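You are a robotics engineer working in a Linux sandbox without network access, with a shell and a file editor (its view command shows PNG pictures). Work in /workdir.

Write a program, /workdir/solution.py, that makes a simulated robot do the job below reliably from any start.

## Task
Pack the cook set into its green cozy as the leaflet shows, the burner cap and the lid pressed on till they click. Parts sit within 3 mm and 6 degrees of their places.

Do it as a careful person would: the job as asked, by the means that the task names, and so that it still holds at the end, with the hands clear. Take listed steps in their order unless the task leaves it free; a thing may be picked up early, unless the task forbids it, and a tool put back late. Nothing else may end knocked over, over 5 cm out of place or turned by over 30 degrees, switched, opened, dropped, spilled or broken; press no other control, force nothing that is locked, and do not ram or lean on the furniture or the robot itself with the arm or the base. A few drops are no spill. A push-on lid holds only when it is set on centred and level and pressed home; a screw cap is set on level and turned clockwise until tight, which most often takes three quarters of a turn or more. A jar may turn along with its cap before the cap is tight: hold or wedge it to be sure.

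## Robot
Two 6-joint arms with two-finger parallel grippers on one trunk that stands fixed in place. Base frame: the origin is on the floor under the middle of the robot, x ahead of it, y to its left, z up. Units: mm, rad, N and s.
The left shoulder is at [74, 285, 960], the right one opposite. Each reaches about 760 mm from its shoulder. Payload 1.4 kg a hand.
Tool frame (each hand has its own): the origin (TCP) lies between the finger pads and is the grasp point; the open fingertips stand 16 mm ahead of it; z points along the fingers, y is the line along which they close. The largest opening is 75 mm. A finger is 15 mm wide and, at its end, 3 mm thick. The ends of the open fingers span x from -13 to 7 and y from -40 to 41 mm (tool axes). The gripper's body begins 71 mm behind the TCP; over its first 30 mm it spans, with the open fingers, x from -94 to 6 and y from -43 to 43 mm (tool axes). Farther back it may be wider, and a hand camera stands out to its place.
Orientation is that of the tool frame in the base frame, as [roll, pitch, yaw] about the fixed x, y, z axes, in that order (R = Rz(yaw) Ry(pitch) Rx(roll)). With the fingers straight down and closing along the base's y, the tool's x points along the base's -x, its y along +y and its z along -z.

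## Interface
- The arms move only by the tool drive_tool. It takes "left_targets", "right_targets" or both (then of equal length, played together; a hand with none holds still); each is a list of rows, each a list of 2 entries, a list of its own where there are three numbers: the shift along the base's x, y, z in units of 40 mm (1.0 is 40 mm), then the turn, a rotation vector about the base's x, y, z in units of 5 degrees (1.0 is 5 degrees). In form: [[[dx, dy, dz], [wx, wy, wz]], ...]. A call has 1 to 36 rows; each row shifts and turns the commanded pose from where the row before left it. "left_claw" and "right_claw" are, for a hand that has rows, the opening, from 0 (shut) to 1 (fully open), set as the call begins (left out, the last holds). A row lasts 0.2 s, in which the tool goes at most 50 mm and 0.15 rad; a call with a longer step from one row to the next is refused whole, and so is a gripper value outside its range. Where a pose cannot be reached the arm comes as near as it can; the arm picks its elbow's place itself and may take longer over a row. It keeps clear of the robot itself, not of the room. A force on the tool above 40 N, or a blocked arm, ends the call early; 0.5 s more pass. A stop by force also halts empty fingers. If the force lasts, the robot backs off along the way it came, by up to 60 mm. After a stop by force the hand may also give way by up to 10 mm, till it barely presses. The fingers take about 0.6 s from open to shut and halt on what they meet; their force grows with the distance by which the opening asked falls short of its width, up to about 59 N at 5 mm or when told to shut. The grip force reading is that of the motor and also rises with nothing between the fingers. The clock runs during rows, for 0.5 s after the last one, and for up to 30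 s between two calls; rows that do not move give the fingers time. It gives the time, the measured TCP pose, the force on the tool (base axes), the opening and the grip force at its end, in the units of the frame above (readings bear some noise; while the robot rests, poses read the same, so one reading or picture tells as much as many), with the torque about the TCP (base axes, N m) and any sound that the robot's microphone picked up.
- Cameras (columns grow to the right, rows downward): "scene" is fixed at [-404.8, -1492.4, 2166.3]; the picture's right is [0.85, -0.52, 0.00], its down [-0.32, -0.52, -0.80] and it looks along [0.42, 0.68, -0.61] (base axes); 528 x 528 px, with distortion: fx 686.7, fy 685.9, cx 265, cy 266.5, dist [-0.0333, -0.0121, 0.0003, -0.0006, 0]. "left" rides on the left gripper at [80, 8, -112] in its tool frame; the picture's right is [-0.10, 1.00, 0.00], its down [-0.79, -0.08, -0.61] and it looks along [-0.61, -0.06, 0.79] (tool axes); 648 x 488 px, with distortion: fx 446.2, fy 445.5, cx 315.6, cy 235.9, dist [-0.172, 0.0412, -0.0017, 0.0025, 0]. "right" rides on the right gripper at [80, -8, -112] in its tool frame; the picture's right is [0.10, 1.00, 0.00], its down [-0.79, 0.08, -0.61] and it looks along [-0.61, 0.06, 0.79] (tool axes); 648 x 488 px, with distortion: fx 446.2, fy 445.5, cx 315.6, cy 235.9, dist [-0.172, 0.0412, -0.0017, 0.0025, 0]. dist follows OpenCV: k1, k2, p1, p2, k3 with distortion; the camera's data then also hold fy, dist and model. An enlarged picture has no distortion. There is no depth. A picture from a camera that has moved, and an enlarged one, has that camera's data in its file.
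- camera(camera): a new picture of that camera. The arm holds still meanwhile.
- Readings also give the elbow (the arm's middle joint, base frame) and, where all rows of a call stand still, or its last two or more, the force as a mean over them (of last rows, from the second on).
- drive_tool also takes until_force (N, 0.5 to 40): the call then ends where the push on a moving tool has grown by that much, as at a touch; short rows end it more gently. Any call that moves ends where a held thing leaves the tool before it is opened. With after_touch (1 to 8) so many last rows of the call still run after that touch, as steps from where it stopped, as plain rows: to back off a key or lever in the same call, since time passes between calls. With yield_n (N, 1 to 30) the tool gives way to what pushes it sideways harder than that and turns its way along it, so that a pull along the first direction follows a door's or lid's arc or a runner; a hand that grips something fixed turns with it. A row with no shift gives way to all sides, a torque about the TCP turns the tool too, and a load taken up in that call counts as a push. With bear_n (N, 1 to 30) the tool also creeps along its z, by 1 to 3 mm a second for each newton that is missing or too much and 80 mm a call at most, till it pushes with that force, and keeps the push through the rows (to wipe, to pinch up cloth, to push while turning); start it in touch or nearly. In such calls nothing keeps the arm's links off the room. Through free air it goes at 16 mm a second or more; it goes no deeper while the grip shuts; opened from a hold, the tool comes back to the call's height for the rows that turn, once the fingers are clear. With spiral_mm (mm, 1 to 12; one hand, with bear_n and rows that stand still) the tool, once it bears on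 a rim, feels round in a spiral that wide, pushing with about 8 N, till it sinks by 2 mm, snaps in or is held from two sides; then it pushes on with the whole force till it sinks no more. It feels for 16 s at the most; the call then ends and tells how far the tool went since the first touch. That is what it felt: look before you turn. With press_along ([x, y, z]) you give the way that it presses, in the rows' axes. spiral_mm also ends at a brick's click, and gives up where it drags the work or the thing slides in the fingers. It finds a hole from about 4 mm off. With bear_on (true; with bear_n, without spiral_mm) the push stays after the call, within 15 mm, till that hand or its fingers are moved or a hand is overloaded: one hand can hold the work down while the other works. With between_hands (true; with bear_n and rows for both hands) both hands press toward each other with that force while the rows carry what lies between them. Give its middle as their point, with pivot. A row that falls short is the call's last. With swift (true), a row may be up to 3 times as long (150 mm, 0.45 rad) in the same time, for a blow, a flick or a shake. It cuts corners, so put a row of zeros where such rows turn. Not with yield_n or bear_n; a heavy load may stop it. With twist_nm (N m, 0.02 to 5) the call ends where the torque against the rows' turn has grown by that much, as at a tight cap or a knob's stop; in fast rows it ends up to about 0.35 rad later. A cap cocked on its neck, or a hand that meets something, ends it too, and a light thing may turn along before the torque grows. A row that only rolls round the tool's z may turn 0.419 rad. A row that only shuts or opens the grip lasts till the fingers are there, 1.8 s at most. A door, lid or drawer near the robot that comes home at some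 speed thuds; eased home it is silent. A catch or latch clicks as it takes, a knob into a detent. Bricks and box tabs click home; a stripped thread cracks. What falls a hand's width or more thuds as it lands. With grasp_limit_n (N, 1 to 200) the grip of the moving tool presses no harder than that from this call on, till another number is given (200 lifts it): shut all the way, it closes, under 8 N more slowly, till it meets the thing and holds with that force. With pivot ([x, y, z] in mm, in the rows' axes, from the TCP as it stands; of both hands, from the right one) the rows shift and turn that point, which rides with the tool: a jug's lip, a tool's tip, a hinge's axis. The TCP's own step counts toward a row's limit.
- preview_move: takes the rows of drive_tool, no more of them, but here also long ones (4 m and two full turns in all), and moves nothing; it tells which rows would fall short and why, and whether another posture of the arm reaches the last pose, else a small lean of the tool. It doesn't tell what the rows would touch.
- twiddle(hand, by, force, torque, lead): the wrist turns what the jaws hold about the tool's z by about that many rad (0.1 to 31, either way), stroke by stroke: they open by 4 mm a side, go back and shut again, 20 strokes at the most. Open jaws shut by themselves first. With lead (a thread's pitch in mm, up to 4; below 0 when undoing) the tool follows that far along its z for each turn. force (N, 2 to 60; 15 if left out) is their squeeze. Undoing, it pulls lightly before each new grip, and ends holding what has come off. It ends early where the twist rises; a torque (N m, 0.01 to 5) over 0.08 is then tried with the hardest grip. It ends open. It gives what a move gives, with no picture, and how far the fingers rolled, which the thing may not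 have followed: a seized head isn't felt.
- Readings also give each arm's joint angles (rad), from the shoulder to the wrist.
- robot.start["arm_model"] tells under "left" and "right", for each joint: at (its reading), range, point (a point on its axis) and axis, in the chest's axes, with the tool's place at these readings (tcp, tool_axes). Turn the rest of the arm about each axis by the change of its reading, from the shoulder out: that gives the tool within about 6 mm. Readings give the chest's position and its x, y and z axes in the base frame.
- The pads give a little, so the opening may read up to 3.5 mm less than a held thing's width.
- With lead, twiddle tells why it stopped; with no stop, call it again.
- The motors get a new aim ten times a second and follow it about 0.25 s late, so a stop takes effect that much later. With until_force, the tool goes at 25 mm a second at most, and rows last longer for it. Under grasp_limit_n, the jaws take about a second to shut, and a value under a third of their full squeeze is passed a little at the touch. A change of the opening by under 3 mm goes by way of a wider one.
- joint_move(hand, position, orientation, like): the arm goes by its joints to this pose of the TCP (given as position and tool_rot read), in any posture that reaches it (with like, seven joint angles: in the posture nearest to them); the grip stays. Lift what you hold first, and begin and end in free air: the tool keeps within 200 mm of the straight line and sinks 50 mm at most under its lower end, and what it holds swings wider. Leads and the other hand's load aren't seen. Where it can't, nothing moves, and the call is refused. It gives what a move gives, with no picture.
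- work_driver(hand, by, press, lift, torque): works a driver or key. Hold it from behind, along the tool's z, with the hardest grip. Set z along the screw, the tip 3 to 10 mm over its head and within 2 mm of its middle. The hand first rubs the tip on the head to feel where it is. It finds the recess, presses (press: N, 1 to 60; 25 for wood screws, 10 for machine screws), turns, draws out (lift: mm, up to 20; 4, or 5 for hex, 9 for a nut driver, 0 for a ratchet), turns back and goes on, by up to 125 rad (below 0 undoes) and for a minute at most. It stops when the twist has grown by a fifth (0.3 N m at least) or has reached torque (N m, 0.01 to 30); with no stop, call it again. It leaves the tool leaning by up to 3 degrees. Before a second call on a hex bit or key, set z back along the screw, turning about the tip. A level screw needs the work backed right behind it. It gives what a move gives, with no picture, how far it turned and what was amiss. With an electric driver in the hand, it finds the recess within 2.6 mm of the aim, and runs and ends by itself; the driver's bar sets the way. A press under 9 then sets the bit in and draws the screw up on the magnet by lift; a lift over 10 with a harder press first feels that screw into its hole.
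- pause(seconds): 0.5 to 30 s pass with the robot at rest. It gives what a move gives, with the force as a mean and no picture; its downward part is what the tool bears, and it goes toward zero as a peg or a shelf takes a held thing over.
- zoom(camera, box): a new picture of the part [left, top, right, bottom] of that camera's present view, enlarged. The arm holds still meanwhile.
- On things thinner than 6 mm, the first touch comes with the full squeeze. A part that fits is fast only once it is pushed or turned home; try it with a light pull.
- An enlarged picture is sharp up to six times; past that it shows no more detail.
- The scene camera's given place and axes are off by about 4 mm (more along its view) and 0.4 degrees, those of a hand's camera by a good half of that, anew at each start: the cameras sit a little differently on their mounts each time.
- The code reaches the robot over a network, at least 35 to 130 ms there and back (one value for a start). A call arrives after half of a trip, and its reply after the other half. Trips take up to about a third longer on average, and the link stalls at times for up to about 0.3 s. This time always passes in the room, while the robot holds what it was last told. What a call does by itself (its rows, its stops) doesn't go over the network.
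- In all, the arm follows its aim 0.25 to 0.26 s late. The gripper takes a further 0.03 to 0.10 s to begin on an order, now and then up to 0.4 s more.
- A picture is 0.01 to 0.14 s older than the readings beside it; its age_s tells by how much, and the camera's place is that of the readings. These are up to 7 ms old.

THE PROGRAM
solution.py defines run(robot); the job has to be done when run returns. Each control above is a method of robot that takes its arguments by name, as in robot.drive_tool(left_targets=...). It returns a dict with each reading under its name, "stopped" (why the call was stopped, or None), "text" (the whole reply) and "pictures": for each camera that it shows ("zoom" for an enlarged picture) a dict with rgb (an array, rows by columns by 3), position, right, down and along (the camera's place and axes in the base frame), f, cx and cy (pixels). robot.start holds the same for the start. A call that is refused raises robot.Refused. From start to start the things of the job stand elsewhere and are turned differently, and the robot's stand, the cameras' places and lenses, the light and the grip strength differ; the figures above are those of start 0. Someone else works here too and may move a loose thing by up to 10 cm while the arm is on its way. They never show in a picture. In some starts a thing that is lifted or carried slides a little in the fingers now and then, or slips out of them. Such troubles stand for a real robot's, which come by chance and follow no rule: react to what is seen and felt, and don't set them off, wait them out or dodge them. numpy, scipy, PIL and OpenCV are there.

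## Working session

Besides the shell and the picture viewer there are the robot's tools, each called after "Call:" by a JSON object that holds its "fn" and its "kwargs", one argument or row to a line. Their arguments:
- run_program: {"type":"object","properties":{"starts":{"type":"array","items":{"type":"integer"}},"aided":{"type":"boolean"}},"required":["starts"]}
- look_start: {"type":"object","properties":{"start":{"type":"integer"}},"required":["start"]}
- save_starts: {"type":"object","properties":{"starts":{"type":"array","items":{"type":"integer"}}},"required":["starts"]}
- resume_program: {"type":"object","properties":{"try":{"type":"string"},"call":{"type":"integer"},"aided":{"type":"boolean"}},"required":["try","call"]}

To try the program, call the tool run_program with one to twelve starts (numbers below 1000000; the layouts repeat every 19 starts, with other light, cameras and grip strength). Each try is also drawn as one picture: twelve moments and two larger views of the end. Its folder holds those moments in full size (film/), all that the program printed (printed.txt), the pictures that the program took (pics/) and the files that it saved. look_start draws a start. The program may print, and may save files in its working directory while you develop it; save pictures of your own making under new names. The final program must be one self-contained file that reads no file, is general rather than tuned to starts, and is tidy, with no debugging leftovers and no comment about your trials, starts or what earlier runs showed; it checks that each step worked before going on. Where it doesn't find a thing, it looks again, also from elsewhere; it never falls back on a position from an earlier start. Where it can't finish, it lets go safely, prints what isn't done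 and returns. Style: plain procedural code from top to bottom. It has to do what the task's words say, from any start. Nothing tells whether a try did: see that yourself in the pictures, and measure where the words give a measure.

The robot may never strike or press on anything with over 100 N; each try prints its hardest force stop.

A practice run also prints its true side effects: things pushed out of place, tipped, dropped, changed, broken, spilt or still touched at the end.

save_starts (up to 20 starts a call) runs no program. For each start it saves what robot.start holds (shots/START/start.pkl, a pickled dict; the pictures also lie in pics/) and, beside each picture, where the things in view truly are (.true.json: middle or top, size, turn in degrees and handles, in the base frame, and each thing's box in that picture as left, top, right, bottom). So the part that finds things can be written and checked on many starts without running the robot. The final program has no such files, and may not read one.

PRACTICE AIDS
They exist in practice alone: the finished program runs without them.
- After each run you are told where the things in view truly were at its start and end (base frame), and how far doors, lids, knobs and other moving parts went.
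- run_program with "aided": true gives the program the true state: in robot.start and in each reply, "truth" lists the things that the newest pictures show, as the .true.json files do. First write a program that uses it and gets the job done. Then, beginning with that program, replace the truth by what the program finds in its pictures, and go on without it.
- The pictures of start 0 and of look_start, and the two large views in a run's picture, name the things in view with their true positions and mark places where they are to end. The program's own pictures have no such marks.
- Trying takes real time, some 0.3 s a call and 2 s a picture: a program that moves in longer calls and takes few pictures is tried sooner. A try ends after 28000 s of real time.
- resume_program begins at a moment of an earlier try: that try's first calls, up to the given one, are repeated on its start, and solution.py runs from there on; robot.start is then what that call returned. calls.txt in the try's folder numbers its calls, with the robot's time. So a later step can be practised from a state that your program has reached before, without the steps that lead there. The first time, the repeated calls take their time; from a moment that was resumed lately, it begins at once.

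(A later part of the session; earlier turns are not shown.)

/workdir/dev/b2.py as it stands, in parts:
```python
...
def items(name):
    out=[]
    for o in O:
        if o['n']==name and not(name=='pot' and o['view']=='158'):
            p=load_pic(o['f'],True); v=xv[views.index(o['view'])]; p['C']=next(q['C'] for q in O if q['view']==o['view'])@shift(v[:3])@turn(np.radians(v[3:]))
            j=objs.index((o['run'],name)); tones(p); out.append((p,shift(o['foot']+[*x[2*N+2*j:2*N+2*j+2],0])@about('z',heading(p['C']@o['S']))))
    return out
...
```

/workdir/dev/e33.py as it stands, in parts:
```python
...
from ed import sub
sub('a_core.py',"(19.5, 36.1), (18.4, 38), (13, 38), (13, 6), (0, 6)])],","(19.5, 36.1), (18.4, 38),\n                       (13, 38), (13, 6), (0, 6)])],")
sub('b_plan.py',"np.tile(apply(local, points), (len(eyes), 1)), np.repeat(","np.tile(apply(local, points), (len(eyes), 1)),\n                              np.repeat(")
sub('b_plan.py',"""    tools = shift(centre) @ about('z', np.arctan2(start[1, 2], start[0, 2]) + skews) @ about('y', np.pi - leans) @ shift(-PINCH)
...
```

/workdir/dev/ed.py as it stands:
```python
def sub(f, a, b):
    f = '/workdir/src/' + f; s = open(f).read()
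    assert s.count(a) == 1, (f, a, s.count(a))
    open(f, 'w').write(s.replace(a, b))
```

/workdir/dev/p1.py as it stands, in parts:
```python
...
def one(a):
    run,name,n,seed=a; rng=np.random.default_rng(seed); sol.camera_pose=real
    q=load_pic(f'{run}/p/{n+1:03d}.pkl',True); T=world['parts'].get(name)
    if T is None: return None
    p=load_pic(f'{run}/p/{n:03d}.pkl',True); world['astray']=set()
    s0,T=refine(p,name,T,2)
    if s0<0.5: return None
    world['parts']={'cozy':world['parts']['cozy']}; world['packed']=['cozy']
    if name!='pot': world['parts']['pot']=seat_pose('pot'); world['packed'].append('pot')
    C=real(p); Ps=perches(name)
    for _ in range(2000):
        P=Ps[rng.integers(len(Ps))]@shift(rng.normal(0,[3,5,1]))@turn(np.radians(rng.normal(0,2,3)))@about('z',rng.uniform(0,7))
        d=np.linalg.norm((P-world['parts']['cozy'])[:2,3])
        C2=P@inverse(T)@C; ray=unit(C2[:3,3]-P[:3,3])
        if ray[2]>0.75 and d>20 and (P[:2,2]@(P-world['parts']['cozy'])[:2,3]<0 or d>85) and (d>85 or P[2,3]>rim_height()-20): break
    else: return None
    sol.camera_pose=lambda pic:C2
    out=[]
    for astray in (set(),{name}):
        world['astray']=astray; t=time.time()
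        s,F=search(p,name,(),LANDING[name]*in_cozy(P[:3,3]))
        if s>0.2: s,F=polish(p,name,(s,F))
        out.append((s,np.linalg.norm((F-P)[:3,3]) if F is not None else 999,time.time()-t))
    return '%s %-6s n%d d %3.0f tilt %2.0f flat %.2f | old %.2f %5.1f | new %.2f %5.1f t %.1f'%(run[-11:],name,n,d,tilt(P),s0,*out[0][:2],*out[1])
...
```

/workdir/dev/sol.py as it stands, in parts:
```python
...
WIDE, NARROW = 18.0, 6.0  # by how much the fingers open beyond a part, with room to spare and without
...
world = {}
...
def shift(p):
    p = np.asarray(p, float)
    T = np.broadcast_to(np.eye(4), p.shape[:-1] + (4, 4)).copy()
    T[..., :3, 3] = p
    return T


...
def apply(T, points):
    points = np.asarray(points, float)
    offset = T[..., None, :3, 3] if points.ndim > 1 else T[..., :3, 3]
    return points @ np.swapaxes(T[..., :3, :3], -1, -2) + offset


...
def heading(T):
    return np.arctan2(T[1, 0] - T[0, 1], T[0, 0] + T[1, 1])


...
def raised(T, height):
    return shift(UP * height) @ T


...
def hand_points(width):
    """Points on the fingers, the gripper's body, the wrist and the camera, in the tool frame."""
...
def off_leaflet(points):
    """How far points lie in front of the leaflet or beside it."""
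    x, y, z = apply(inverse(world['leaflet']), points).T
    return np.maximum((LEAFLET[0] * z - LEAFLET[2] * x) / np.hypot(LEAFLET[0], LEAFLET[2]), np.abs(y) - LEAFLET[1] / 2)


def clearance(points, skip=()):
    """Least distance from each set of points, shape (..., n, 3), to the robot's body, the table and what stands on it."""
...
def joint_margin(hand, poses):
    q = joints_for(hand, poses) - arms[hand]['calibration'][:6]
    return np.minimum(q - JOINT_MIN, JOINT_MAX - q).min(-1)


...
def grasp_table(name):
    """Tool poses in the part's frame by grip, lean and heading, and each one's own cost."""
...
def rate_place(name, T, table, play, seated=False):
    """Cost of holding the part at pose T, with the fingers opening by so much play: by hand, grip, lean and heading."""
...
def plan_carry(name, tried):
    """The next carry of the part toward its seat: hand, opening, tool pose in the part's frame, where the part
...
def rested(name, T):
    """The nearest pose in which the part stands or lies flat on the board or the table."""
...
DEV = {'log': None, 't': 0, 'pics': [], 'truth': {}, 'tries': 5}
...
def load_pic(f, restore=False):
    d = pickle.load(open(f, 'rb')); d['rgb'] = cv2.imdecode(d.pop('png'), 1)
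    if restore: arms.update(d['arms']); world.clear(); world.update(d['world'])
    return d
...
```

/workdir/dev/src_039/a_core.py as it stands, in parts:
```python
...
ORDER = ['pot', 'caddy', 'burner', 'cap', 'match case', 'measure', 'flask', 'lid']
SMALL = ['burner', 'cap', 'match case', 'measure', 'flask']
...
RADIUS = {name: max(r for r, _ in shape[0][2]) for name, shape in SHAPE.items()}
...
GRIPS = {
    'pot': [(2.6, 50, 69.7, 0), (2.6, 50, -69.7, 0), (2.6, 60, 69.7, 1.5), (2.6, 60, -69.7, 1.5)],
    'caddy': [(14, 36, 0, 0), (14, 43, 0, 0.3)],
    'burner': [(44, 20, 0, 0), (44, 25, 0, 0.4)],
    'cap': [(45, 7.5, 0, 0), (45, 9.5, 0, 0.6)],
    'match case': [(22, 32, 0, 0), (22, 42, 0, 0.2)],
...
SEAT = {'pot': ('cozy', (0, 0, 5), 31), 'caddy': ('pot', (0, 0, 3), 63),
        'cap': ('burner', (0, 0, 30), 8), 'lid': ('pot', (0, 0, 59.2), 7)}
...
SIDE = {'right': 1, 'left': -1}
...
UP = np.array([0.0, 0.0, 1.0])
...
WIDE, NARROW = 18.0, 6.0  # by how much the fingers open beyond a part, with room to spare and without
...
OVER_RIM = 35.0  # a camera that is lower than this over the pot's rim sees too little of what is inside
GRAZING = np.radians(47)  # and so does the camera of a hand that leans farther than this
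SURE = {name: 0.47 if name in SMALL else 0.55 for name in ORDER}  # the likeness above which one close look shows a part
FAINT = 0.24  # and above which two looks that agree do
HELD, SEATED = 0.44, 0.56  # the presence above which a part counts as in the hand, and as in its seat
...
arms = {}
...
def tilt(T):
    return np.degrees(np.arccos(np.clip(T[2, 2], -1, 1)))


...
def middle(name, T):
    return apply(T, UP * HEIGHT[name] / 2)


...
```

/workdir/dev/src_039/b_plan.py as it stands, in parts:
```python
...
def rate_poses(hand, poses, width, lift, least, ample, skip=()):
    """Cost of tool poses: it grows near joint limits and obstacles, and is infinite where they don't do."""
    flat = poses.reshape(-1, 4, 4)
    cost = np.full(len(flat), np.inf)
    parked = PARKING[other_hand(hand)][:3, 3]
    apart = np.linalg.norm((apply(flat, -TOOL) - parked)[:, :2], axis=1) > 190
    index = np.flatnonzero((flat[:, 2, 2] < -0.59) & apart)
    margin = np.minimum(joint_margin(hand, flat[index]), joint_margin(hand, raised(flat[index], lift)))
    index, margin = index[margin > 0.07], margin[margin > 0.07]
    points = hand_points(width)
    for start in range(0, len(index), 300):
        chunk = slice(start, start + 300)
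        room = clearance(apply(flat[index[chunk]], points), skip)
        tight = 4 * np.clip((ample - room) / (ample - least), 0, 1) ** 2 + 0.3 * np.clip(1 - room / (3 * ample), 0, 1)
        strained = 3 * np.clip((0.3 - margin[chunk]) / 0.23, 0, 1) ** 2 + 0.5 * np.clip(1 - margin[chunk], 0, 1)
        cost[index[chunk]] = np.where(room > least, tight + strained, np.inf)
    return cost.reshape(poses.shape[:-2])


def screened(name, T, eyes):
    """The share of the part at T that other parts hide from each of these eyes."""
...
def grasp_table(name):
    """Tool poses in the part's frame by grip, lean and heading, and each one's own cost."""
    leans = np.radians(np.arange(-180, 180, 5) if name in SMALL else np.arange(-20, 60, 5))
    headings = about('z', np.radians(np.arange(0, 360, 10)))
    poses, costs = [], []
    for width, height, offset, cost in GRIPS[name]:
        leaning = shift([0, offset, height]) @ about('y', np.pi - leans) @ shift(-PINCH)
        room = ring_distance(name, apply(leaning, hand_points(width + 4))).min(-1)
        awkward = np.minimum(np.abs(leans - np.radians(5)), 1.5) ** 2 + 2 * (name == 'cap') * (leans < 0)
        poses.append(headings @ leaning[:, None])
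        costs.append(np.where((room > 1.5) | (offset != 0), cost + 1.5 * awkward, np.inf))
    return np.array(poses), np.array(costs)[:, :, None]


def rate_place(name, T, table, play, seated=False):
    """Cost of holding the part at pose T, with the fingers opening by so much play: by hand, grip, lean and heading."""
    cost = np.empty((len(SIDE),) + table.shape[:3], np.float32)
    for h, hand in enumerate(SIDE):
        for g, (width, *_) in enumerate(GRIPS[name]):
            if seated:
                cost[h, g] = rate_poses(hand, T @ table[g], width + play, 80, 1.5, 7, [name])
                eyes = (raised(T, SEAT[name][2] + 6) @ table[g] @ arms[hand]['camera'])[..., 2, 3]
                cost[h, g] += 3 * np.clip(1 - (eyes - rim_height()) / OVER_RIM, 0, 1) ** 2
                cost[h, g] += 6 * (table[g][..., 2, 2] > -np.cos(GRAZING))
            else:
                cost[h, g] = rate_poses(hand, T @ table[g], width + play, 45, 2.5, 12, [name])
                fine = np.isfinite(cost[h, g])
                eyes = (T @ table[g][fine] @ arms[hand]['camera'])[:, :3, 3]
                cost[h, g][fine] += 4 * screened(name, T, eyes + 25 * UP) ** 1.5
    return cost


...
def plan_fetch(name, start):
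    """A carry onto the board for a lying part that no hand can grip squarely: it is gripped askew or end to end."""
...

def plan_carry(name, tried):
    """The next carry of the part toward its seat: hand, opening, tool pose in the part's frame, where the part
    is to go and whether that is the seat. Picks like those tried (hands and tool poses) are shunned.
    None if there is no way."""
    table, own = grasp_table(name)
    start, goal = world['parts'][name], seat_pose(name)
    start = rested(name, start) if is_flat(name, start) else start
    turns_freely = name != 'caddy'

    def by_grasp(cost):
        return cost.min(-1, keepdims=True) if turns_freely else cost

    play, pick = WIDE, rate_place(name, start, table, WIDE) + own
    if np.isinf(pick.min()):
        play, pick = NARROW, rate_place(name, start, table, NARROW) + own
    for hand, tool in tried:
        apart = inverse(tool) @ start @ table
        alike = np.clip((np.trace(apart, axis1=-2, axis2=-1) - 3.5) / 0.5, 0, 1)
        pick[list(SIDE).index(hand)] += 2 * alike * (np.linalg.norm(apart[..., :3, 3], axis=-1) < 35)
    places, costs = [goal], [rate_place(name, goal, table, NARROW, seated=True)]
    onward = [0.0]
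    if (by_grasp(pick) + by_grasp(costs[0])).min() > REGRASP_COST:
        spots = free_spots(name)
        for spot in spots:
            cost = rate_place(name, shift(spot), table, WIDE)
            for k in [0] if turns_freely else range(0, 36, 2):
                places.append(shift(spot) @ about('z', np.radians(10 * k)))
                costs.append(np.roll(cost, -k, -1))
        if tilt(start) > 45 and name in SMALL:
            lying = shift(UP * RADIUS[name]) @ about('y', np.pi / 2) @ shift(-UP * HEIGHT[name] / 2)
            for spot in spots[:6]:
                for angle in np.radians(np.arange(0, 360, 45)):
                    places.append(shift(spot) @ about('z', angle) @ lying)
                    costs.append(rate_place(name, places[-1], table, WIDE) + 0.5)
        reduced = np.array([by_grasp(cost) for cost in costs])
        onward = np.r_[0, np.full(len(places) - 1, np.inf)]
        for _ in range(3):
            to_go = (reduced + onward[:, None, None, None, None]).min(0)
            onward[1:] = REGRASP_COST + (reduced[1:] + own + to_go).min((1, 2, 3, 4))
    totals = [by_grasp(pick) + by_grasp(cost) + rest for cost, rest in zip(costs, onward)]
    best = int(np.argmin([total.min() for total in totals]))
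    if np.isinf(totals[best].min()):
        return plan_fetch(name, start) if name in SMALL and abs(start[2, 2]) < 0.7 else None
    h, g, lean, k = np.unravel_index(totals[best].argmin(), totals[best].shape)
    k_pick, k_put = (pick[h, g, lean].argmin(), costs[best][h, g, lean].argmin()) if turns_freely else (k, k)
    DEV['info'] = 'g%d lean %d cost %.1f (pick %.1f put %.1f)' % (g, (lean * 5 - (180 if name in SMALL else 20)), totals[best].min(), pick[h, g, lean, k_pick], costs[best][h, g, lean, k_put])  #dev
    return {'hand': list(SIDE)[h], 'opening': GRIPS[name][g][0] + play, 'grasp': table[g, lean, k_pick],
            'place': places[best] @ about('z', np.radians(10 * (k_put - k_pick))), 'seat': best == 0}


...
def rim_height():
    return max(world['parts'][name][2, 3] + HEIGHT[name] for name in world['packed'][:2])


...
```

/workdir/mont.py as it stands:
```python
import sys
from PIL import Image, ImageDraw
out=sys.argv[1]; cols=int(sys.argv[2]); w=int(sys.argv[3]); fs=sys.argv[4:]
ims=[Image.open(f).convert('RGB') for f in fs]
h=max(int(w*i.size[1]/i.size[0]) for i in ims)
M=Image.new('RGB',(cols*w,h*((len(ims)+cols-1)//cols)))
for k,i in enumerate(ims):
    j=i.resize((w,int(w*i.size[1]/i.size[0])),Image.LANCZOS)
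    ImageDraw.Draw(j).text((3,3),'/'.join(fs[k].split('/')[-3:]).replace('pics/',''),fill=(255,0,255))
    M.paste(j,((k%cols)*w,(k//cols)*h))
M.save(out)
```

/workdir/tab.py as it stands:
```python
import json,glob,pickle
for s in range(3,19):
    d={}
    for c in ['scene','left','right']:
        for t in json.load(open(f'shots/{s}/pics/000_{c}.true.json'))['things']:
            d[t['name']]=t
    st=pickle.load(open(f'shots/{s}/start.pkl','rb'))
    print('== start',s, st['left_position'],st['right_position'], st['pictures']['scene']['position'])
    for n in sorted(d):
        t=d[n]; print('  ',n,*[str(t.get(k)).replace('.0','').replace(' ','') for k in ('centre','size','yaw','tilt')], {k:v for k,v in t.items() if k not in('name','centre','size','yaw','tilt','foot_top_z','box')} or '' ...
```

```bash
cd /workdir; ls runs/039_start267; ls runs/039_start267/pics | grep png | tail -60 | tr '\n' ' '; cat runs/039_start267/printed.txt; tail -75 runs/039_start267/calls.txt | cut -c1-150; cat dev/p3.py; cat build.py
```

```text
calls.txt
film
film.png
pics
printed.txt
solution.py
172_zoom.png 176_zoom.png 177_right.png 179_zoom.png 181_zoom.png 186_zoom.png 189_zoom.png 191_zoom.png 193_zoom.png 202_zoom.png 203_zoom.png 206_zoom.png 207_right.png 210_zoom.png 212_zoom.png 216_zoom.png 220_zoom.png 222_zoom.png 224_zoom.png 237_zoom.png 238_zoom.png 241_zoom.png 242_right.png 245_zoom.png 247_zoom.png 251_zoom.png 255_zoom.png 257_zoom.png 259_zoom.png 268_zoom.png 269_zoom.png 272_zoom.png 273_right.png 275_zoom.png 277_zoom.png 281_zoom.png 284_zoom.png 285_right.png 290_zoom.png 294_zoom.png 295_right.png 300_zoom.png 304_zoom.png 305_right.png 309_zoom.png 314_zoom.png 315_right.png 319_zoom.png 323_zoom.png 324_right.png 329_zoom.png 333_zoom.png 334_right.png 338_zoom.png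 342_zoom.png 343_right.png 348_zoom.png 352_zoom.png 353_right.png 357_zoom.png Not packed: measure, flask, lid
242 510.2 s drive_tool
243 510.3 s zoom
244 514.2 s drive_tool
245 515.0 s drive_tool
246 515.1 s zoom
247 517.5 s camera
248 523.3 s drive_tool
249 526.7 s drive_tool
250 527.5 s drive_tool
251 527.6 s zoom
252 531.5 s drive_tool
253 535.5 s drive_tool
254 536.3 s drive_tool
255 536.4 s zoom
256 538.7 s camera
257 544.5 s drive_tool
258 548.0 s drive_tool
259 548.8 s drive_tool
260 548.8 s zoom
261 552.6 s drive_tool
262 556.6 s drive_tool
263 557.4 s drive_tool
264 557.5 s zoom
265 559.8 s camera
266 565.5 s drive_tool
267 569.0 s drive_tool
268 569.7 s drive_tool
269 569.8 s zoom
270 573.6 s drive_tool
271 577.6 s drive_tool
272 578.4 s drive_tool
273 578.5 s zoom
274 580.8 s camera
275 586.5 s drive_tool
276 589.9 s drive_tool
277 590.7 s drive_tool
278 590.8 s zoom
279 594.6 s drive_tool
280 598.6 s drive_tool
281 599.5 s drive_tool
282 599.5 s zoom
283 602.1 s camera
284 607.7 s drive_tool
285 611.1 s drive_tool
286 611.9 s drive_tool
287 612.0 s zoom
288 615.8 s drive_tool
289 619.8 s drive_tool
290 620.6 s drive_tool
291 620.7 s zoom
292 623.1 s camera
293 628.6 s drive_tool
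294 632.0 s drive_tool
295 632.8 s drive_tool
296 632.9 s zoom
297 636.6 s drive_tool
298 640.6 s drive_tool
299 641.5 s drive_tool
300 641.5 s zoom
301 644.0 s camera
302 649.8 s drive_tool
303 653.2 s drive_tool
304 654.0 s drive_tool
305 654.0 s zoom
306 657.8 s drive_tool
307 661.9 s drive_tool
308 662.6 s drive_tool
309 662.7 s zoom
310 665.1 s camera
311 670.7 s drive_tool
312 674.1 s drive_tool
313 674.9 s drive_tool
314 675.0 s zoom
315 676.4 s drive_tool
316 679.8 s drive_tool
"""can the planner fetch a small part that has fallen into the pot?"""
import sys; sys.path.insert(0,'/workdir/dev')
import sol
from sol import *
import glob,re,time
from multiprocessing import Pool
def solid(name,step=3):
    return np.vstack([surface(name)[0],edges(SHAPE[name],UP*500+1,3)[0]])
def inside(other,pts):
    if other!='caddy': return ring_distance(other,pts)<-0.3
    hit=(pts[:,2]<4)|((np.hypot(pts[:,0],pts[:,1])<7)&(pts[:,2]<52))
    for x,y,r in WELLS.values():
        d=np.hypot(pts[:,0]-x,pts[:,1]-y); hit|=(d>r+.5)&(d<r+3.5)&(pts[:,2]<16)
    return hit
def one(a):
    run,name,seed=a; rng=np.random.default_rng(seed)
    n=int(re.findall(r'confirm %s \w+ (\d+) 0\.[4-9]'%name,open(run+'/log.txt').read())[-1])
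    load_pic(f'{run}/p/{n:03d}.pkl',True); world['astray']=set(); world['parts'].pop(name,None)
    pts=solid(name); P=world['parts']; c=P['pot'][:3,3]
    def free(T):
        w=apply(T,pts)
        return np.hypot(*(w-c)[:,:2].T).max()<68.6 and not any(inside(o,apply(inverse(P[o]),w)).any() for o in world['packed'][2:])
    while True:
        lean=rng.choice([0,20,60,80,90]) if name!='cap' else rng.choice([0,15,30,45])
        T=shift(c+[*rng.uniform(-55,55,2),90])@about('z',rng.uniform(0,7))@about('y',np.radians(lean))@shift(-UP*HEIGHT[name]/2)
        if not free(T): continue
        while free(raised(T,-1)): T=raised(T,-1)
        if middle(name,T)[2]-c[2]<48: break
    for _ in range(600):
        m=middle(name,T); N=shift(m+rng.normal(0,0.5,3)-UP*0.3)@turn(rng.normal(0,0.03,3))@shift(-m)@T
        if middle(name,N)[2]<m[2]+0.02 and free(N): T=N
    P[name]=T; sol.note=lambda *a:None
    t=time.time(); plan=plan_carry(name,[])
    return '%-10s %s r %2.0f z %2.0f tilt %3.0f -> %s'%(name.replace(' ','_'),run[-2:],np.linalg.norm((middle(name,T)-c)[:2]),middle(name,T)[2]-world['top'],tilt(T),plan and (plan['hand'],plan['seat'],plan['opening']))
runs=sorted(glob.glob('/workdir/runs/033_*'))
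jobs=[(run,name,7*i+j) for name,j in zip(SMALL,range(5)) for i,run in enumerate(runs)]
with Pool() as P:
    for r in P.map(one,jobs,1): print(r)
import sys,glob,re
final='--final' in sys.argv
out=[a for a in sys.argv[1:] if not a.startswith('--')]
txt=''.join(open(f).read() for f in sorted(glob.glob('/workdir/src/[a-y]_*.py')))
if final: txt=''.join(l for l in txt.splitlines(True) if '#dev' not in l)
else: txt+=open('/workdir/src/z_dev.py').read()
open(out[0] if out else '/workdir/solution.py','w').write(txt)
```

```bash
cd /workdir; cd runs/039_start267/pics; ls | grep png | head -40 | tr '\n' ' '; cd /workdir; python3 mont.py m.png 3 520 runs/039_start267/pics/{284_zoom,285_right,290_zoom,294_zoom,295_right,353_right}.png; ls runs | grep -E "start(1|20|39|58|77|248|229|210)$"
```

```text
000_left.png 000_right.png 000_scene.png 005_left.png 008_left.png 012_left.png 015_left.png 020_right.png 024_right.png 027_right.png 031_right.png 036_left.png 039_zoom.png 043_zoom.png 049_right.png 053_zoom.png 057_zoom.png 062_zoom.png 066_zoom.png 070_zoom.png 075_zoom.png 079_zoom.png 083_zoom.png 087_zoom.png 091_zoom.png 096_zoom.png 097_left.png 100_zoom.png 103_zoom.png 105_zoom.png 110_zoom.png 112_left.png 114_left.png 117_left.png 119_left.png 121_left.png 123_left.png 133_zoom.png 134_zoom.png 137_zoom.png 007_start1
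022_start1
026_start20
029_start39
031_start1
032_start210
033_start58
034_start229
038_start248
```

View /workdir/m.png

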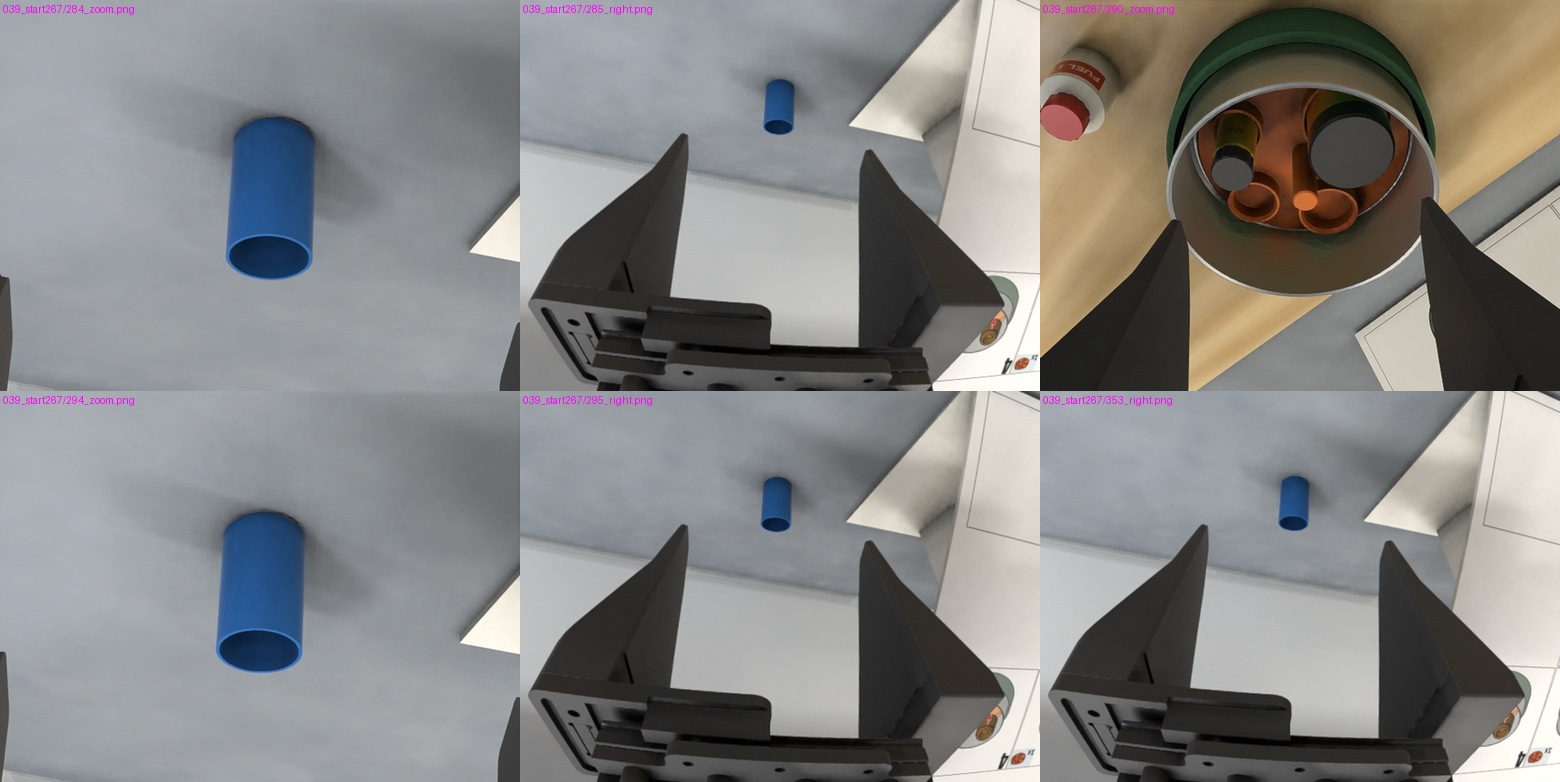

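```bash
cd /workdir; python3 build.py dev/sol.py; cat > dev/p4.py <<'EOF'
"""measure moved far out: is there a plan?"""
import sys; sys.path.insert(0,'/workdir/dev')
import sol
from sol import *
import re
run='/workdir/runs/038_start248'
n=int(re.findall(r'confirm measure \w+ (\d+) 0\.[4-9]',open(run+'/log.txt').read())[-1])
load_pic(f'{run}/p/{n:03d}.pkl',True); world['astray']=set()
print(world['leaflet'][:3,3],np.degrees(heading(world['leaflet'])),world['board'][:3,3],world['parts']['cozy'][:3,3])
name='measure'
for xy in [(677,-198),(720,-180),(740,-175),(757,-172),(757,-200),(757,-250),(780,-250),(800,-250)]:
    T=shift([*xy,world['top']-9]); world['parts'][name]=T
    table,own=grasp_table(name)
    pick=rate_place(name,T,table,NARROW)+own
    plan=plan_carry(name,[])
    print(xy,off_leaflet(T[:3,3]),pick.min(),np.isfinite(pick).sum(),plan and DEV['info'])
    P=(T@table).reshape(-1,4,4); 
    ok=np.isfinite(np.broadcast_to(own,table.shape[:3]).ravel())
    m=np.minimum(joint_margin('right',P),joint_margin('right',raised(P,45)))
    i=np.flatnonzero(ok&(m>0.02))
    room=clearance(apply(P[i],hand_points(26+6)),[name])
    j=i[room>1]
    print('   reach',len(i),'clear',len(j),[(int(np.degrees(np.arccos(-P[k,2,2]))),round(m[k],2),round(float(r),1)) for k,r in zip(j,room[room>1])][:20])
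EOF
OMP_NUM_THREADS=1 python3 dev/p4.py
```

```text
[570.68019193  92.29892334 738.19657284] 5.000000000000001 [379.27640736  16.67314645 747.19657284] [410.88800211  22.50581967 746.97470378]
(677, -198) 88.46063013734266 0.7946191136697454 62 g1 lean 45 cost 4.4 (pick 1.2 put 3.2)
   reach 300 clear 101 [(35, np.float64(0.21), 26.9), (35, np.float64(0.24), 37.1), (35, np.float64(0.21), 36.9), (35, np.float64(0.09), 33.8), (35, np.float64(0.11), 24.1), (40, np.float64(0.51), 38.9), (40, np.float64(0.53), 42.5), (40, np.float64(0.51), 39.5), (40, np.float64(0.43), 38.0), (40, np.float64(0.28), 35.6), (40, np.float64(0.31), 20.4), (40, np.float64(0.44), 28.9), (45, np.float64(0.71), 38.4), (45, np.float64(0.73), 43.4), (45, np.float64(0.7), 42.2), (45, np.float64(0.64), 41.9), (45, np.float64(0.52), 40.9), (45, np.float64(0.31), 41.3), (45, np.float64(0.34), 11.5), (45, np.float64(0.54), 18.4)]
(720, -180) 74.27682250984054 1.2413512144514924 18 g1 lean 45 cost 5.9 (pick 2.7 put 3.2)
   reach 234 clear 44 [(45, np.float64(0.12), 16.0), (45, np.float64(0.17), 26.2), (45, np.float64(0.13), 28.0), (50, np.float64(0.43), 22.5), (50, np.float64(0.47), 30.1), (50, np.float64(0.44), 30.7), (50, np.float64(0.34), 31.7), (50, np.float64(0.11), 32.1), (50, np.float64(0.33), 8.1), (54, np.float64(0.63), 22.0), (54, np.float64(0.65), 31.0), (54, np.float64(0.63), 33.4), (54, np.float64(0.55), 35.7), (54, np.float64(0.39), 37.6), (54, np.float64(0.54), 6.7), (59, np.float64(0.76), 9.8), (59, np.float64(0.79), 9.8), (59, np.float64(0.77), 9.8), (59, np.float64(0.69), 9.8), (59, np.float64(0.56), 9.8)]
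(740, -175) 71.03896387433497 2.847151247067154 4 g0 lean 50 cost 8.6 (pick 2.8 put 0.1)
   reach 202 clear 28 [(50, np.float64(0.08), 10.8), (50, np.float64(0.14), 21.1), (50, np.float64(0.09), 27.5), (54, np.float64(0.39), 18.8), (54, np.float64(0.43), 27.8), (54, np.float64(0.4), 30.2), (54, np.float64(0.28), 32.5), (54, np.float64(0.27), 3.5), (59, np.float64(0.57), 9.8), (59, np.float64(0.6), 9.8), (59, np.float64(0.58), 9.8), (59, np.float64(0.49), 9.8), (59, np.float64(0.3), 9.8), (59, np.float64(0.48), 2.2), (50, np.float64(0.05), 14.0), (50, np.float64(0.13), 24.3), (50, np.float64(0.07), 27.5), (54, np.float64(0.39), 18.8), (54, np.float64(0.42), 27.8), (54, np.float64(0.39), 30.2)]
(757, -172) 69.53202740676994 inf 0 None
   reach 169 clear 14 [(54, np.float64(0.08), 7.5), (54, np.float64(0.15), 17.8), (54, np.float64(0.09), 26.0), (59, np.float64(0.37), 9.8), (59, np.float64(0.41), 9.8), (59, np.float64(0.37), 9.8), (59, np.float64(0.24), 9.8), (54, np.float64(0.07), 10.7), (54, np.float64(0.14), 21.0), (54, np.float64(0.08), 28.7), (59, np.float64(0.37), 16.8), (59, np.float64(0.41), 27.2), (59, np.float64(0.38), 27.3), (59, np.float64(0.25), 27.3)]
(757, -200) 97.42547895333882 inf 0 None
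   reach 178 clear 17 [(54, np.float64(0.21), 22.3), (54, np.float64(0.24), 37.7), (54, np.float64(0.17), 43.0), (54, np.float64(0.04), 5.9), (59, np.float64(0.44), 9.8), (59, np.float64(0.46), 9.8), (59, np.float64(0.41), 9.8), (59, np.float64(0.28), 9.8), (59, np.float64(0.34), 9.8), (54, np.float64(0.2), 22.3), (54, np.float64(0.23), 37.7), (54, np.float64(0.16), 51.6), (59, np.float64(0.44), 24.3), (59, np.float64(0.47), 27.3), (59, np.float64(0.42), 27.3), (59, np.float64(0.28), 27.3), (59, np.float64(0.34), 11.7)]
(757, -250) 147.23521385792606 inf 0 None
   reach 189 clear 20 [(54, np.float64(0.32), 43.0), (54, np.float64(0.32), 43.0), (54, np.float64(0.22), 43.0), (54, np.float64(0.24), 43.0), (59, np.float64(0.52), 9.8), (59, np.float64(0.51), 9.8), (59, np.float64(0.44), 9.8), (59, np.float64(0.28), 9.8), (59, np.float64(0.32), 9.8), (59, np.float64(0.46), 9.8), (54, np.float64(0.32), 60.5), (54, np.float64(0.31), 60.5), (54, np.float64(0.21), 60.5), (54, np.float64(0.23), 45.9), (59, np.float64(0.52), 27.3), (59, np.float64(0.52), 27.3), (59, np.float64(0.44), 27.3), (59, np.float64(0.27), 27.3), (59, np.float64(0.32), 23.6), (59, np.float64(0.46), 27.3)]
(780, -250) 149.23979594112222 inf 0 None
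   reach 128 clear 7 [(59, np.float64(0.19), 9.8), (59, np.float64(0.18), 9.8), (59, np.float64(0.07), 9.8), (59, np.float64(0.2), 27.3), (59, np.float64(0.19), 27.3), (59, np.float64(0.02), 27.3), (59, np.float64(0.08), 27.3)]
(800, -250) 150.98291079607537 inf 0 None
   reach 68 clear 0 []
```

```bash
cd /workdir; cat > dev/mv.py <<'EOF'
"""moves of loose parts in aided runs, before they were touched"""
import pickle,glob,sys,numpy as np
from multiprocessing import Pool
def one(run):
    out=[];last={};touched=set()
    for f in sorted(glob.glob(run+'/p/*.pkl')):
        try: d=pickle.load(open(f,'rb'))
        except Exception: continue
        for a in d['arms'].values():
            if a.get('holds'): touched.add(a['holds'][0])
        for n,t in d.get('truth',{}).items():
            c=np.array(t['centre'],float)
            if any(k in n for k in touched): continue
            if n in last and np.linalg.norm(c-last[n])>25:
                sh=min(np.linalg.norm(c-[74,s*285,960]) for s in (1,-1))
                out.append('%s %-22s %s -> %s d %.0f shoulder %.0f tilt %d'%(run[-12:],n,last[n].astype(int),c.astype(int),np.linalg.norm(c-last[n]),sh,t['tilt']))
            last[n]=c
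    return out
runs=[r for r in sorted(glob.glob('/workdir/runs/0[23]*')) if glob.glob(r+'/p')]
with Pool(2) as P:
    for o in P.map(one,runs):
        for l in o: print(l)
EOF
OMP_NUM_THREADS=1 python3 dev/mv.py; python3 tab.py 2>/dev/null | cut -c1-260 | head -30
```

```text
/021_start10 small fuel flask       [ 594 -273  774] -> [ 632 -238  774] d 52 shoulder 590 tilt 6
/021_start10 small fuel flask       [ 632 -238  774] -> [ 603 -213  765] d 39 shoulder 568 tilt 90
/021_start10 small fuel flask       [ 609 -202  766] -> [ 577 -233  765] d 45 shoulder 542 tilt 90
/021_start10 blue fuel measure      [361  98 772] -> [343  68 762] d 36 shoulder 398 tilt 91
/021_start10 brass spirit burner    [ 609 -147  768] -> [ 639 -128  765] d 36 shoulder 618 tilt 23
/021_start10 wide camp pot          [431 398 782] -> [442 349 782] d 50 shoulder 414 tilt 0
/021_start12 orange caddy           [ 380 -136  775] -> [385 -67 775] d 69 shoulder 422 tilt 0
/021_start15 brass spirit burner    [ 593 -347  768] -> [ 596 -254  768] d 93 shoulder 557 tilt 0
s/021_start4 small fuel flask       [537 -89 774] -> [542  -7 774] d 82 shoulder 575 tilt 0
s/024_start2 brass spirit burner    [364  42 768] -> [372  98 768] d 57 shoulder 401 tilt 0
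s/024_start6 wide camp pot          [374 205 782] -> [419 182 782] d 51 shoulder 402 tilt 0
/026_start22 yellow match case      [ 660 -230  751] -> [ 738 -276  751] d 91 shoulder 696 tilt 90
/027_start24 black burner cap       [ 507 -313  756] -> [ 524 -220  756] d 95 shoulder 498 tilt 0
/027_start28 wide camp pot          [374 105 782] -> [347 169 782] d 69 shoulder 346 tilt 0
/028_start47 small fuel flask       [ 368 -373  774] -> [ 371 -275  774] d 98 shoulder 351 tilt 0
/028_start54 orange caddy           [ 501 -472  773] -> [ 465 -556  766] d 92 shoulder 514 tilt 0
/028_start55 blue fuel measure      [ 340 -153  770] -> [ 436 -152  770] d 96 shoulder 430 tilt 0
/028_start56 blue fuel measure      [389  12 770] -> [455 -53 770] d 93 shoulder 485 tilt 0
/029_start39 wide camp pot          [324 205 782] -> [410 230 782] d 90 shoulder 384 tilt 0
/029_start40 brass spirit burner    [364  42 768] -> [391  17 768] d 37 shoulder 457 tilt 0
/029_start42 wide camp pot          [333 342 782] -> [383 362 782] d 54 shoulder 365 tilt 0
/029_start48 wide camp pot          [431 398 782] -> [465 324 782] d 81 shoulder 431 tilt 0
/029_start64 small fuel flask       [ 629 -207  774] -> [ 603 -126  774] d 85 shoulder 583 tilt 0
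/029_start83 black burner cap       [ 565 -302  755] -> [ 514 -345  747] d 67 shoulder 493 tilt 0
/030_start83 orange caddy           [ 484 -100  775] -> [549 -84 775] d 67 shoulder 548 tilt 0
/033_start52 wide camp pot          [374 155 782] -> [409 191 782] d 50 shoulder 391 tilt 0
/033_start66 orange caddy           [ 407 -251  775] -> [ 477 -221  775] d 76 shoulder 448 tilt 0
037_start235 grooved corner post    [704 -55 465] -> [ 704 -115  465] d 60 shoulder 819 tilt 0
037_start235 grooved corner post    [ 704 -115  465] -> [704 -55 465] d 60 shoulder 834 tilt 0
037_start235 grooved corner post    [704 -55 465] -> [ 704 -235  465] d 180 shoulder 803 tilt 0
037_start235 grooved corner post    [ 704 -235  465] -> [704 -55 465] d 180 shoulder 834 tilt 0
037_start235 grooved corner post    [704 -55 465] -> [ 704 -235  465] d 180 shoulder 803 tilt 0
037_start235 grooved corner post    [ 704 -235  465] -> [704 -55 465] d 180 shoulder 834 tilt 0
037_start235 grooved corner post    [704 -55 465] -> [ 704 -235  465] d 180 shoulder 803 tilt 0
037_start235 grooved corner post    [ 704 -235  465] -> [ 704 -115  465] d 120 shoulder 819 tilt 0
037_start235 grooved corner post    [ 704 -115  465] -> [704 -55 465] d 60 shoulder 834 tilt 0
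037_start235 grooved corner post    [704 -55 465] -> [ 704 -235  465] d 180 shoulder 803 tilt 0
037_start235 grooved corner post    [ 704 -235  465] -> [ 704 -115  465] d 120 shoulder 819 tilt 0
037_start235 grooved corner post    [ 704 -115  465] -> [704 -55 465] d 60 shoulder 834 tilt 0
037_start235 grooved corner post    [704 -55 465] -> [ 704 -115  465] d 60 shoulder 819 tilt 0
037_start235 grooved corner post    [ 704 -115  465] -> [704 -55 465] d 60 shoulder 834 tilt 0
037_start235 grooved corner post    [704 -55 465] -> [ 704 -115  465] d 60 shoulder 819 tilt 0
037_start235 grooved corner post    [ 704 -115  465] -> [704 -55 465] d 60 shoulder 834 tilt 0
037_start235 grooved corner post    [704 -55 465] -> [ 704 -115  465] d 60 shoulder 819 tilt 0
038_start245 blue fuel measure      [ 340 -153  770] -> [ 408 -222  770] d 97 shoulder 389 tilt 0
038_start255 wide camp pot          [357 161 782] -> [437 161 782] d 80 shoulder 423 tilt 0
== start 3 [254.2, 99.8, 1024.2] [270.3, -450.0, 998.1] [ -262.1 -1822.9  1996. ]
   black burner cap [377,45,756] [45,45,14] -178 0 
   blue fuel measure [301,-73,761] [26,26,42] -30 0 
   brass spirit burner [550,-135,768] [44,44,38] 95 0 
   cook set board [479,30,744] [760,300,9] -90 0 
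   green pot cozy [504,30,767] [154,154,36] -90 0 
   orange caddy [434,-150,775] [131,131,52] -90 0 
   small fuel flask [451,-279,774] [32,32,51] 93 0 
   teal pack towel [515,-712,761] None None None {'corners': [[437.0, -660.0, 754.0], [475.0, -814.0, 758.0], [590.0, -733.0, 749.0], [611.0, -631.0, 741.0]], 'top_z': 807.0}
   wide camp pot [377,255,782] [140,140,66] -107 0 
   wide camp pot lid [629,384,758] [143,143,25] 93 5 
   yellow match case [660,-230,751] [22,22,51] -97 90 
== start 4 [292.4, 161.7, 1022.4] [266.0, -66.0, 969.8] [  82.1 -587.3 1368.2]
   black burner cap [295,80,756] [45,45,14] 134 0 
   blue fuel measure [488,-217,770] [26,26,42] -147 0 
   brass spirit burner [460,14,768] [44,44,38] -177 0 
   cook set board [429,130,744] [760,300,9] -90 0 
   cook set leaflet [700,120,873] [420,193,265] -93 0 
   green pot cozy [454,130,767] [154,154,36] -90 0 
   orange caddy [330,-61,775] [131,131,52] 78 0 
   small fuel flask [537,-89,774] [32,32,51] 68 0 
   wide camp pot [333,342,782] [140,140,66] -99 0 
   wide camp pot lid [528,448,761] [143,143,25] 74 0 
   yellow match case [559,90,774] [22,22,51] 101 0 
== start 5 [262.9, 72.7, 1015.3] [330.0, -216.3, 969.8] [  10.5 -943.5 1663. ]
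   black burner cap [507,-313,756] [45,45,14] -168 0 
   blue fuel measure [299,-276,753] [26,26,42] -79 91 
   brass spirit burner [645,-228,764] [44,44,38] 172 17 
   cook set board [479,30,744] [760,300,9] -90 0 
   green pot cozy [504,30,767] [154,154,36] -90 0 
```

```bash
cd /workdir; cp -r src dev/src_039b 2>/dev/null; cat dev/ed.py; cat tab.py; ls shots | head -30 | tr '\n' ' '; grep -c . runs/038_start248/log.txt; grep -h "PLAN" runs/03[378]*/log.txt | grep -E "lean (5[05]|-?1[0-9][0-9])" | cut -c1-120 | head -40
```

```text
def sub(f, a, b):
    f = '/workdir/src/' + f; s = open(f).read()
    assert s.count(a) == 1, (f, a, s.count(a))
    open(f, 'w').write(s.replace(a, b))
import json,glob,pickle
for s in range(3,19):
    d={}
    for c in ['scene','left','right']:
        for t in json.load(open(f'shots/{s}/pics/000_{c}.true.json'))['things']:
            d[t['name']]=t
    st=pickle.load(open(f'shots/{s}/start.pkl','rb'))
    print('== start',s, st['left_position'],st['right_position'], st['pictures']['scene']['position'])
    for n in sorted(d):
        t=d[n]; print('  ',n,*[str(t.get(k)).replace('.0','').replace(' ','') for k in ('centre','size','yaw','tilt')], {k:v for k,v in t.items() if k not in('name','centre','size','yaw','tilt','foot_top_z','box')} or '')
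0 1 10 11 12 13 14 15 16 17 18 2 3 4 5 6 7 8 9 258
  402 PLAN burner right False g0 lean 50 cost 7.8 (pick 1.8 put 0.0)
  571 PLAN flask right False g0 lean 135 cost 17.6 (pick 3.6 put 0.7)
  437 PLAN match case right False g0 lean 105 cost 17.1 (pick 3.9 put 0.8)
  481 PLAN match case right False g0 lean 130 cost 17.6 (pick 4.1 put 1.0)
  819 PLAN lid left False g0 lean 50 cost 7.0 (pick 1.4 put 0.1)
  458 PLAN cap right True g1 lean 50 cost 12.4 (pick 3.3 put 9.0)
  541 PLAN flask right False g0 lean 115 cost 17.7 (pick 3.6 put 0.7)
  474 PLAN match case right False g0 lean 130 cost 18.1 (pick 4.2 put 1.0)
```

```bash
cd /workdir; cat > /tmp/e1.py <<'EOF'
import sys; sys.path.insert(0,'/workdir/dev')
from ed import sub
sub('a_core.py',"""GRAZING = np.radians(47)  # and so does the camera of a hand that leans farther than this
""","""GRAZING = np.radians(47)  # and so does the camera of a hand that leans farther than this
LEAN, FAR_LEAN = np.radians([54, 68])  # the most that a hand leans as a rule, and to reach a part that stands far off
""")
sub('b_plan.py',"(flat[:, 2, 2] < -0.59) & apart","(flat[:, 2, 2] < -np.cos(FAR_LEAN)) & apart")
sub('b_plan.py','''def rate_place(name, T, table, play, seated=False):
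    """Cost of holding the part at pose T, with the fingers opening by so much play: by hand, grip, lean and heading."""
    cost = np.empty((len(SIDE),) + table.shape[:3], np.float32)
    for h, hand in enumerate(SIDE):
        for g, (width, *_) in enumerate(GRIPS[name]):
            if seated:
                cost[h, g] = rate_poses(hand, T @ table[g], width + play, 80, 1.5, 7, [name])
                eyes = (raised(T, SEAT[name][2] + 6) @ table[g] @ arms[hand]['camera'])[..., 2, 3]
                cost[h, g] += 3 * np.clip(1 - (eyes - rim_height()) / OVER_RIM, 0, 1) ** 2
                cost[h, g] += 6 * (table[g][..., 2, 2] > -np.cos(GRAZING))
            else:
                cost[h, g] = rate_poses(hand, T @ table[g], width + play, 45, 2.5, 12, [name])
                fine = np.isfinite(cost[h, g])
                eyes = (T @ table[g][fine] @ arms[hand]['camera'])[:, :3, 3]
                cost[h, g][fine] += 4 * screened(name, T, eyes + 25 * UP) ** 1.5
    return cost
''','''def rate_place(name, T, table, play, lean=LEAN, seated=False):
    """Cost of holding the part at pose T, with the fingers opening by so much play and the hand leaning no more
    than that: by hand, grip, lean and heading."""
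    cost = np.full((len(SIDE),) + table.shape[:3], np.inf, np.float32)
    for g, (width, *_) in enumerate(GRIPS[name]):
        steep = (T @ table[g])[..., 2, 2] < -np.cos(lean)
        tools = T @ table[g][steep]
        for h, hand in enumerate(SIDE):
            eyes = (tools @ arms[hand]['camera'])[:, :3, 3]
            if seated:
                rates = rate_poses(hand, tools, width + play, 80, 1.5, 7, [name])
                rates += 3 * np.clip(1 - (eyes[:, 2] + SEAT[name][2] + 6 - rim_height()) / OVER_RIM, 0, 1) ** 2
                rates += 6 * (tools[:, 2, 2] > -np.cos(GRAZING))
            else:
                rates = rate_poses(hand, tools, width + play, 45, 2.5, 12, [name])
                fine = np.isfinite(rates)
                rates[fine] += 4 * screened(name, T, eyes[fine] + 25 * UP) ** 1.5
            cost[h, g][steep] = rates
    return cost
''')
sub('b_plan.py',"def plan_carry(name, tried):","def plan_carry(name, tried, lean=LEAN):")
sub('b_plan.py',"rate_place(name, start, table, WIDE) + own","rate_place(name, start, table, WIDE, lean) + own")
sub('b_plan.py',"rate_place(name, start, table, NARROW) + own","rate_place(name, start, table, NARROW, lean) + own")
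sub('b_plan.py',"rate_place(name, shift(spot), table, WIDE)","rate_place(name, shift(spot), table, WIDE, lean)")
sub('b_plan.py',"rate_place(name, places[-1], table, WIDE) + 0.5","rate_place(name, places[-1], table, WIDE, lean) + 0.5")
sub('b_plan.py',"""        return plan_fetch(name, start) if name in SMALL and abs(start[2, 2]) < 0.7 else None
    h, g, lean, k = np.unravel_index(totals[best].argmin(), totals[best].shape)
    k_pick, k_put = (pick[h, g, lean].argmin(), costs[best][h, g, lean].argmin()) if turns_freely else (k, k)
    DEV['info'] = 'g%d lean %d cost %.1f (pick %.1f put %.1f)' % (g, (lean * 5 - (180 if name in SMALL else 20)), totals[best].min(), pick[h, g, lean, k_pick], costs[best][h, g, lean, k_put])  #dev
    return {'hand': list(SIDE)[h], 'opening': GRIPS[name][g][0] + play, 'grasp': table[g, lean, k_pick],
""","""        plan = plan_fetch(name, start) if name in SMALL and abs(start[2, 2]) < 0.7 else None
        return plan if plan or lean == FAR_LEAN else plan_carry(name, tried, FAR_LEAN)
    h, g, j, k = np.unravel_index(totals[best].argmin(), totals[best].shape)
    k_pick, k_put = (pick[h, g, j].argmin(), costs[best][h, g, j].argmin()) if turns_freely else (k, k)
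    DEV['info'] = 'g%d lean %d cost %.1f (pick %.1f put %.1f)%s' % (g, (j * 5 - (180 if name in SMALL else 20)), totals[best].min(), pick[h, g, j, k_pick], costs[best][h, g, j, k_put], ' FAR' * int(lean == FAR_LEAN))  #dev
    return {'hand': list(SIDE)[h], 'opening': GRIPS[name][g][0] + play, 'grasp': table[g, j, k_pick],
""")
sub('b_plan.py',"np.arange(-20, 60, 5))","np.arange(-20, 70, 5))")
EOF
python3 /tmp/e1.py; python3 build.py dev/sol.py; OMP_NUM_THREADS=1 python3 dev/p4.py | grep -v reach
cat > dev/p5.py <<'EOF'
"""each part, moved 40..100 mm in any direction from where it started: is there a plan?"""
import sys; sys.path.insert(0,'/workdir/dev')
import sol
from sol import *
import glob,re,time
from multiprocessing import Pool
def one(a):
    run,name=a; out=[]
    m=re.findall(r'confirm %s \w+ (\d+) (?:0\.[4-9]|1\.)'%name,open(run+'/log.txt').read())
    log=open(run+'/log.txt').read(); upto=log[:log.index('PLAN '+name)]
    n=int(re.findall(r'confirm %s \w+ (\d+) '%name,upto)[-1])
    load_pic(f'{run}/p/{n+1:03d}.pkl',True); world['astray']=set(); sol.note=lambda *a:None
    T0=world['parts'].get(name)
    if T0 is None: return out
    c=middle(name,T0)
    if c[0]<540 and abs(c[1]-world['board'][1,3])<330 and c[0]>330: return out
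    for ang in range(0,360,45):
        d=90*np.array([np.cos(np.radians(ang)),np.sin(np.radians(ang)),0])
        T=rested(name,shift(d)@T0); m=middle(name,T)
        if m[0]<640 and abs(m[1]-world['board'][1,3])<400 and m[0]>290: continue
        if off_leaflet(m)<RADIUS[name]+5: continue
        if any(np.linalg.norm((m-middle(o,P))[:2])<RADIUS[o]+RADIUS[name]+5 for o,P in world['parts'].items() if o!=name): continue
        world['parts'][name]=T
        plan=plan_carry(name,[])
        out.append('%2d %-10s %s -> %s tilt %2.0f leaflet %3.0f by %4.0f: %s'%(int(run.split('start')[1])%19,name,c[:2].astype(int),m[:2].astype(int),tilt(T),off_leaflet(m),m[1]-world['board'][1,3],plan and plan['hand']+' '+DEV['info']))
    return out
runs={int(r.split('start')[1])%19:r for r in sorted(glob.glob('/workdir/runs/03[78]_*'))}
jobs=[(runs[k],name) for k in sorted(runs) for name in ORDER]
with Pool(2) as P:
    for r in P.imap(one,jobs,1):
        for l in r: print(l,flush=True)
EOF
OMP_NUM_THREADS=1 timeout 550 python3 dev/p5.py > dev/p5.txt; wc -l dev/p5.txt; grep -E "None|FAR" dev/p5.txt
```

```text
[570.68019193  92.29892334 738.19657284] 5.000000000000001 [379.27640736  16.67314645 747.19657284] [410.88800211  22.50581967 746.97470378]
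(677, -198) 88.46063013734266 0.7946191136697454 62 g1 lean 45 cost 4.4 (pick 1.2 put 3.2)
(720, -180) 74.27682250984054 1.2413512144514924 18 g1 lean 45 cost 5.9 (pick 2.7 put 3.2)
(740, -175) 71.03896387433497 2.847151247067154 4 g0 lean 50 cost 8.6 (pick 2.8 put 0.1)
(757, -172) 69.53202740676994 inf 0 g1 lean 60 cost 7.9 (pick 2.1 put 0.3) FAR
(757, -200) 97.42547895333882 inf 0 g0 lean 55 cost 7.5 (pick 1.7 put 0.2) FAR
(757, -250) 147.23521385792606 inf 0 g0 lean 55 cost 7.3 (pick 1.5 put 0.2) FAR
(780, -250) 149.23979594112222 inf 0 g1 lean 60 cost 8.6 (pick 2.7 put 0.3) FAR
(800, -250) 150.98291079607537 inf 0 None
295 dev/p5.txt
 0 cap        [ 741 -245] -> [ 831 -245] tilt  0 leaflet  96 by -267: None
 0 cap        [ 741 -245] -> [ 805 -182] tilt  0 leaflet  34 by -203: None
 0 cap        [ 741 -245] -> [ 677 -182] tilt  0 leaflet  38 by -203: None
 0 cap        [ 741 -245] -> [ 677 -309] tilt  0 leaflet 165 by -331: None
 0 cap        [ 741 -245] -> [ 805 -309] tilt  0 leaflet 161 by -331: None
 1 match case [ 241 -277] -> [ 151 -277] tilt  0 leaflet 413 by -294: None
 1 measure    [ 677 -213] -> [ 767 -213] tilt  0 leaflet 111 by -230: right g1 lean 60 cost 7.9 (pick 2.1 put 0.3) FAR
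 1 measure    [ 677 -213] -> [ 741 -149] tilt  0 leaflet  46 by -166: right g0 lean 60 cost 8.7 (pick 2.8 put 0.3) FAR
 2 flask      [ 648 -169] -> [ 711 -233] tilt 90 leaflet  22 by -317: None
 3 match case [ 661 -240] -> [ 751 -240] tilt 90 leaflet  29 by -261: None
 4 cap        [290  75] -> [200  75] tilt  0 leaflet 358 by  -45: None
 6 flask      [ 256 -170] -> [ 166 -170] tilt  0 leaflet 435 by -206: None
 7 cap        [ 558 -312] -> [ 648 -312] tilt  0 leaflet 175 by -384: None
 7 lid        [661 427] -> [751 427] tilt  0 leaflet 152 by  356: None
 9 cap        [ 258 -291] -> [ 194 -227] tilt  0 leaflet 364 by -158: None
 9 cap        [ 258 -291] -> [ 168 -291] tilt  0 leaflet 389 by -221: None
 9 cap        [ 258 -291] -> [ 194 -354] tilt  0 leaflet 366 by -285: None
13 match case [259 -84] -> [169 -84] tilt  0 leaflet 405 by -114: None
17 cap        [ 273 -173] -> [ 183 -173] tilt  0 leaflet 380 by -294: None
18 lid        [696 445] -> [786 445] tilt  0 leaflet 129 by  329: None
18 lid        [696 445] -> [760 508] tilt  0 leaflet 194 by  393: None
```

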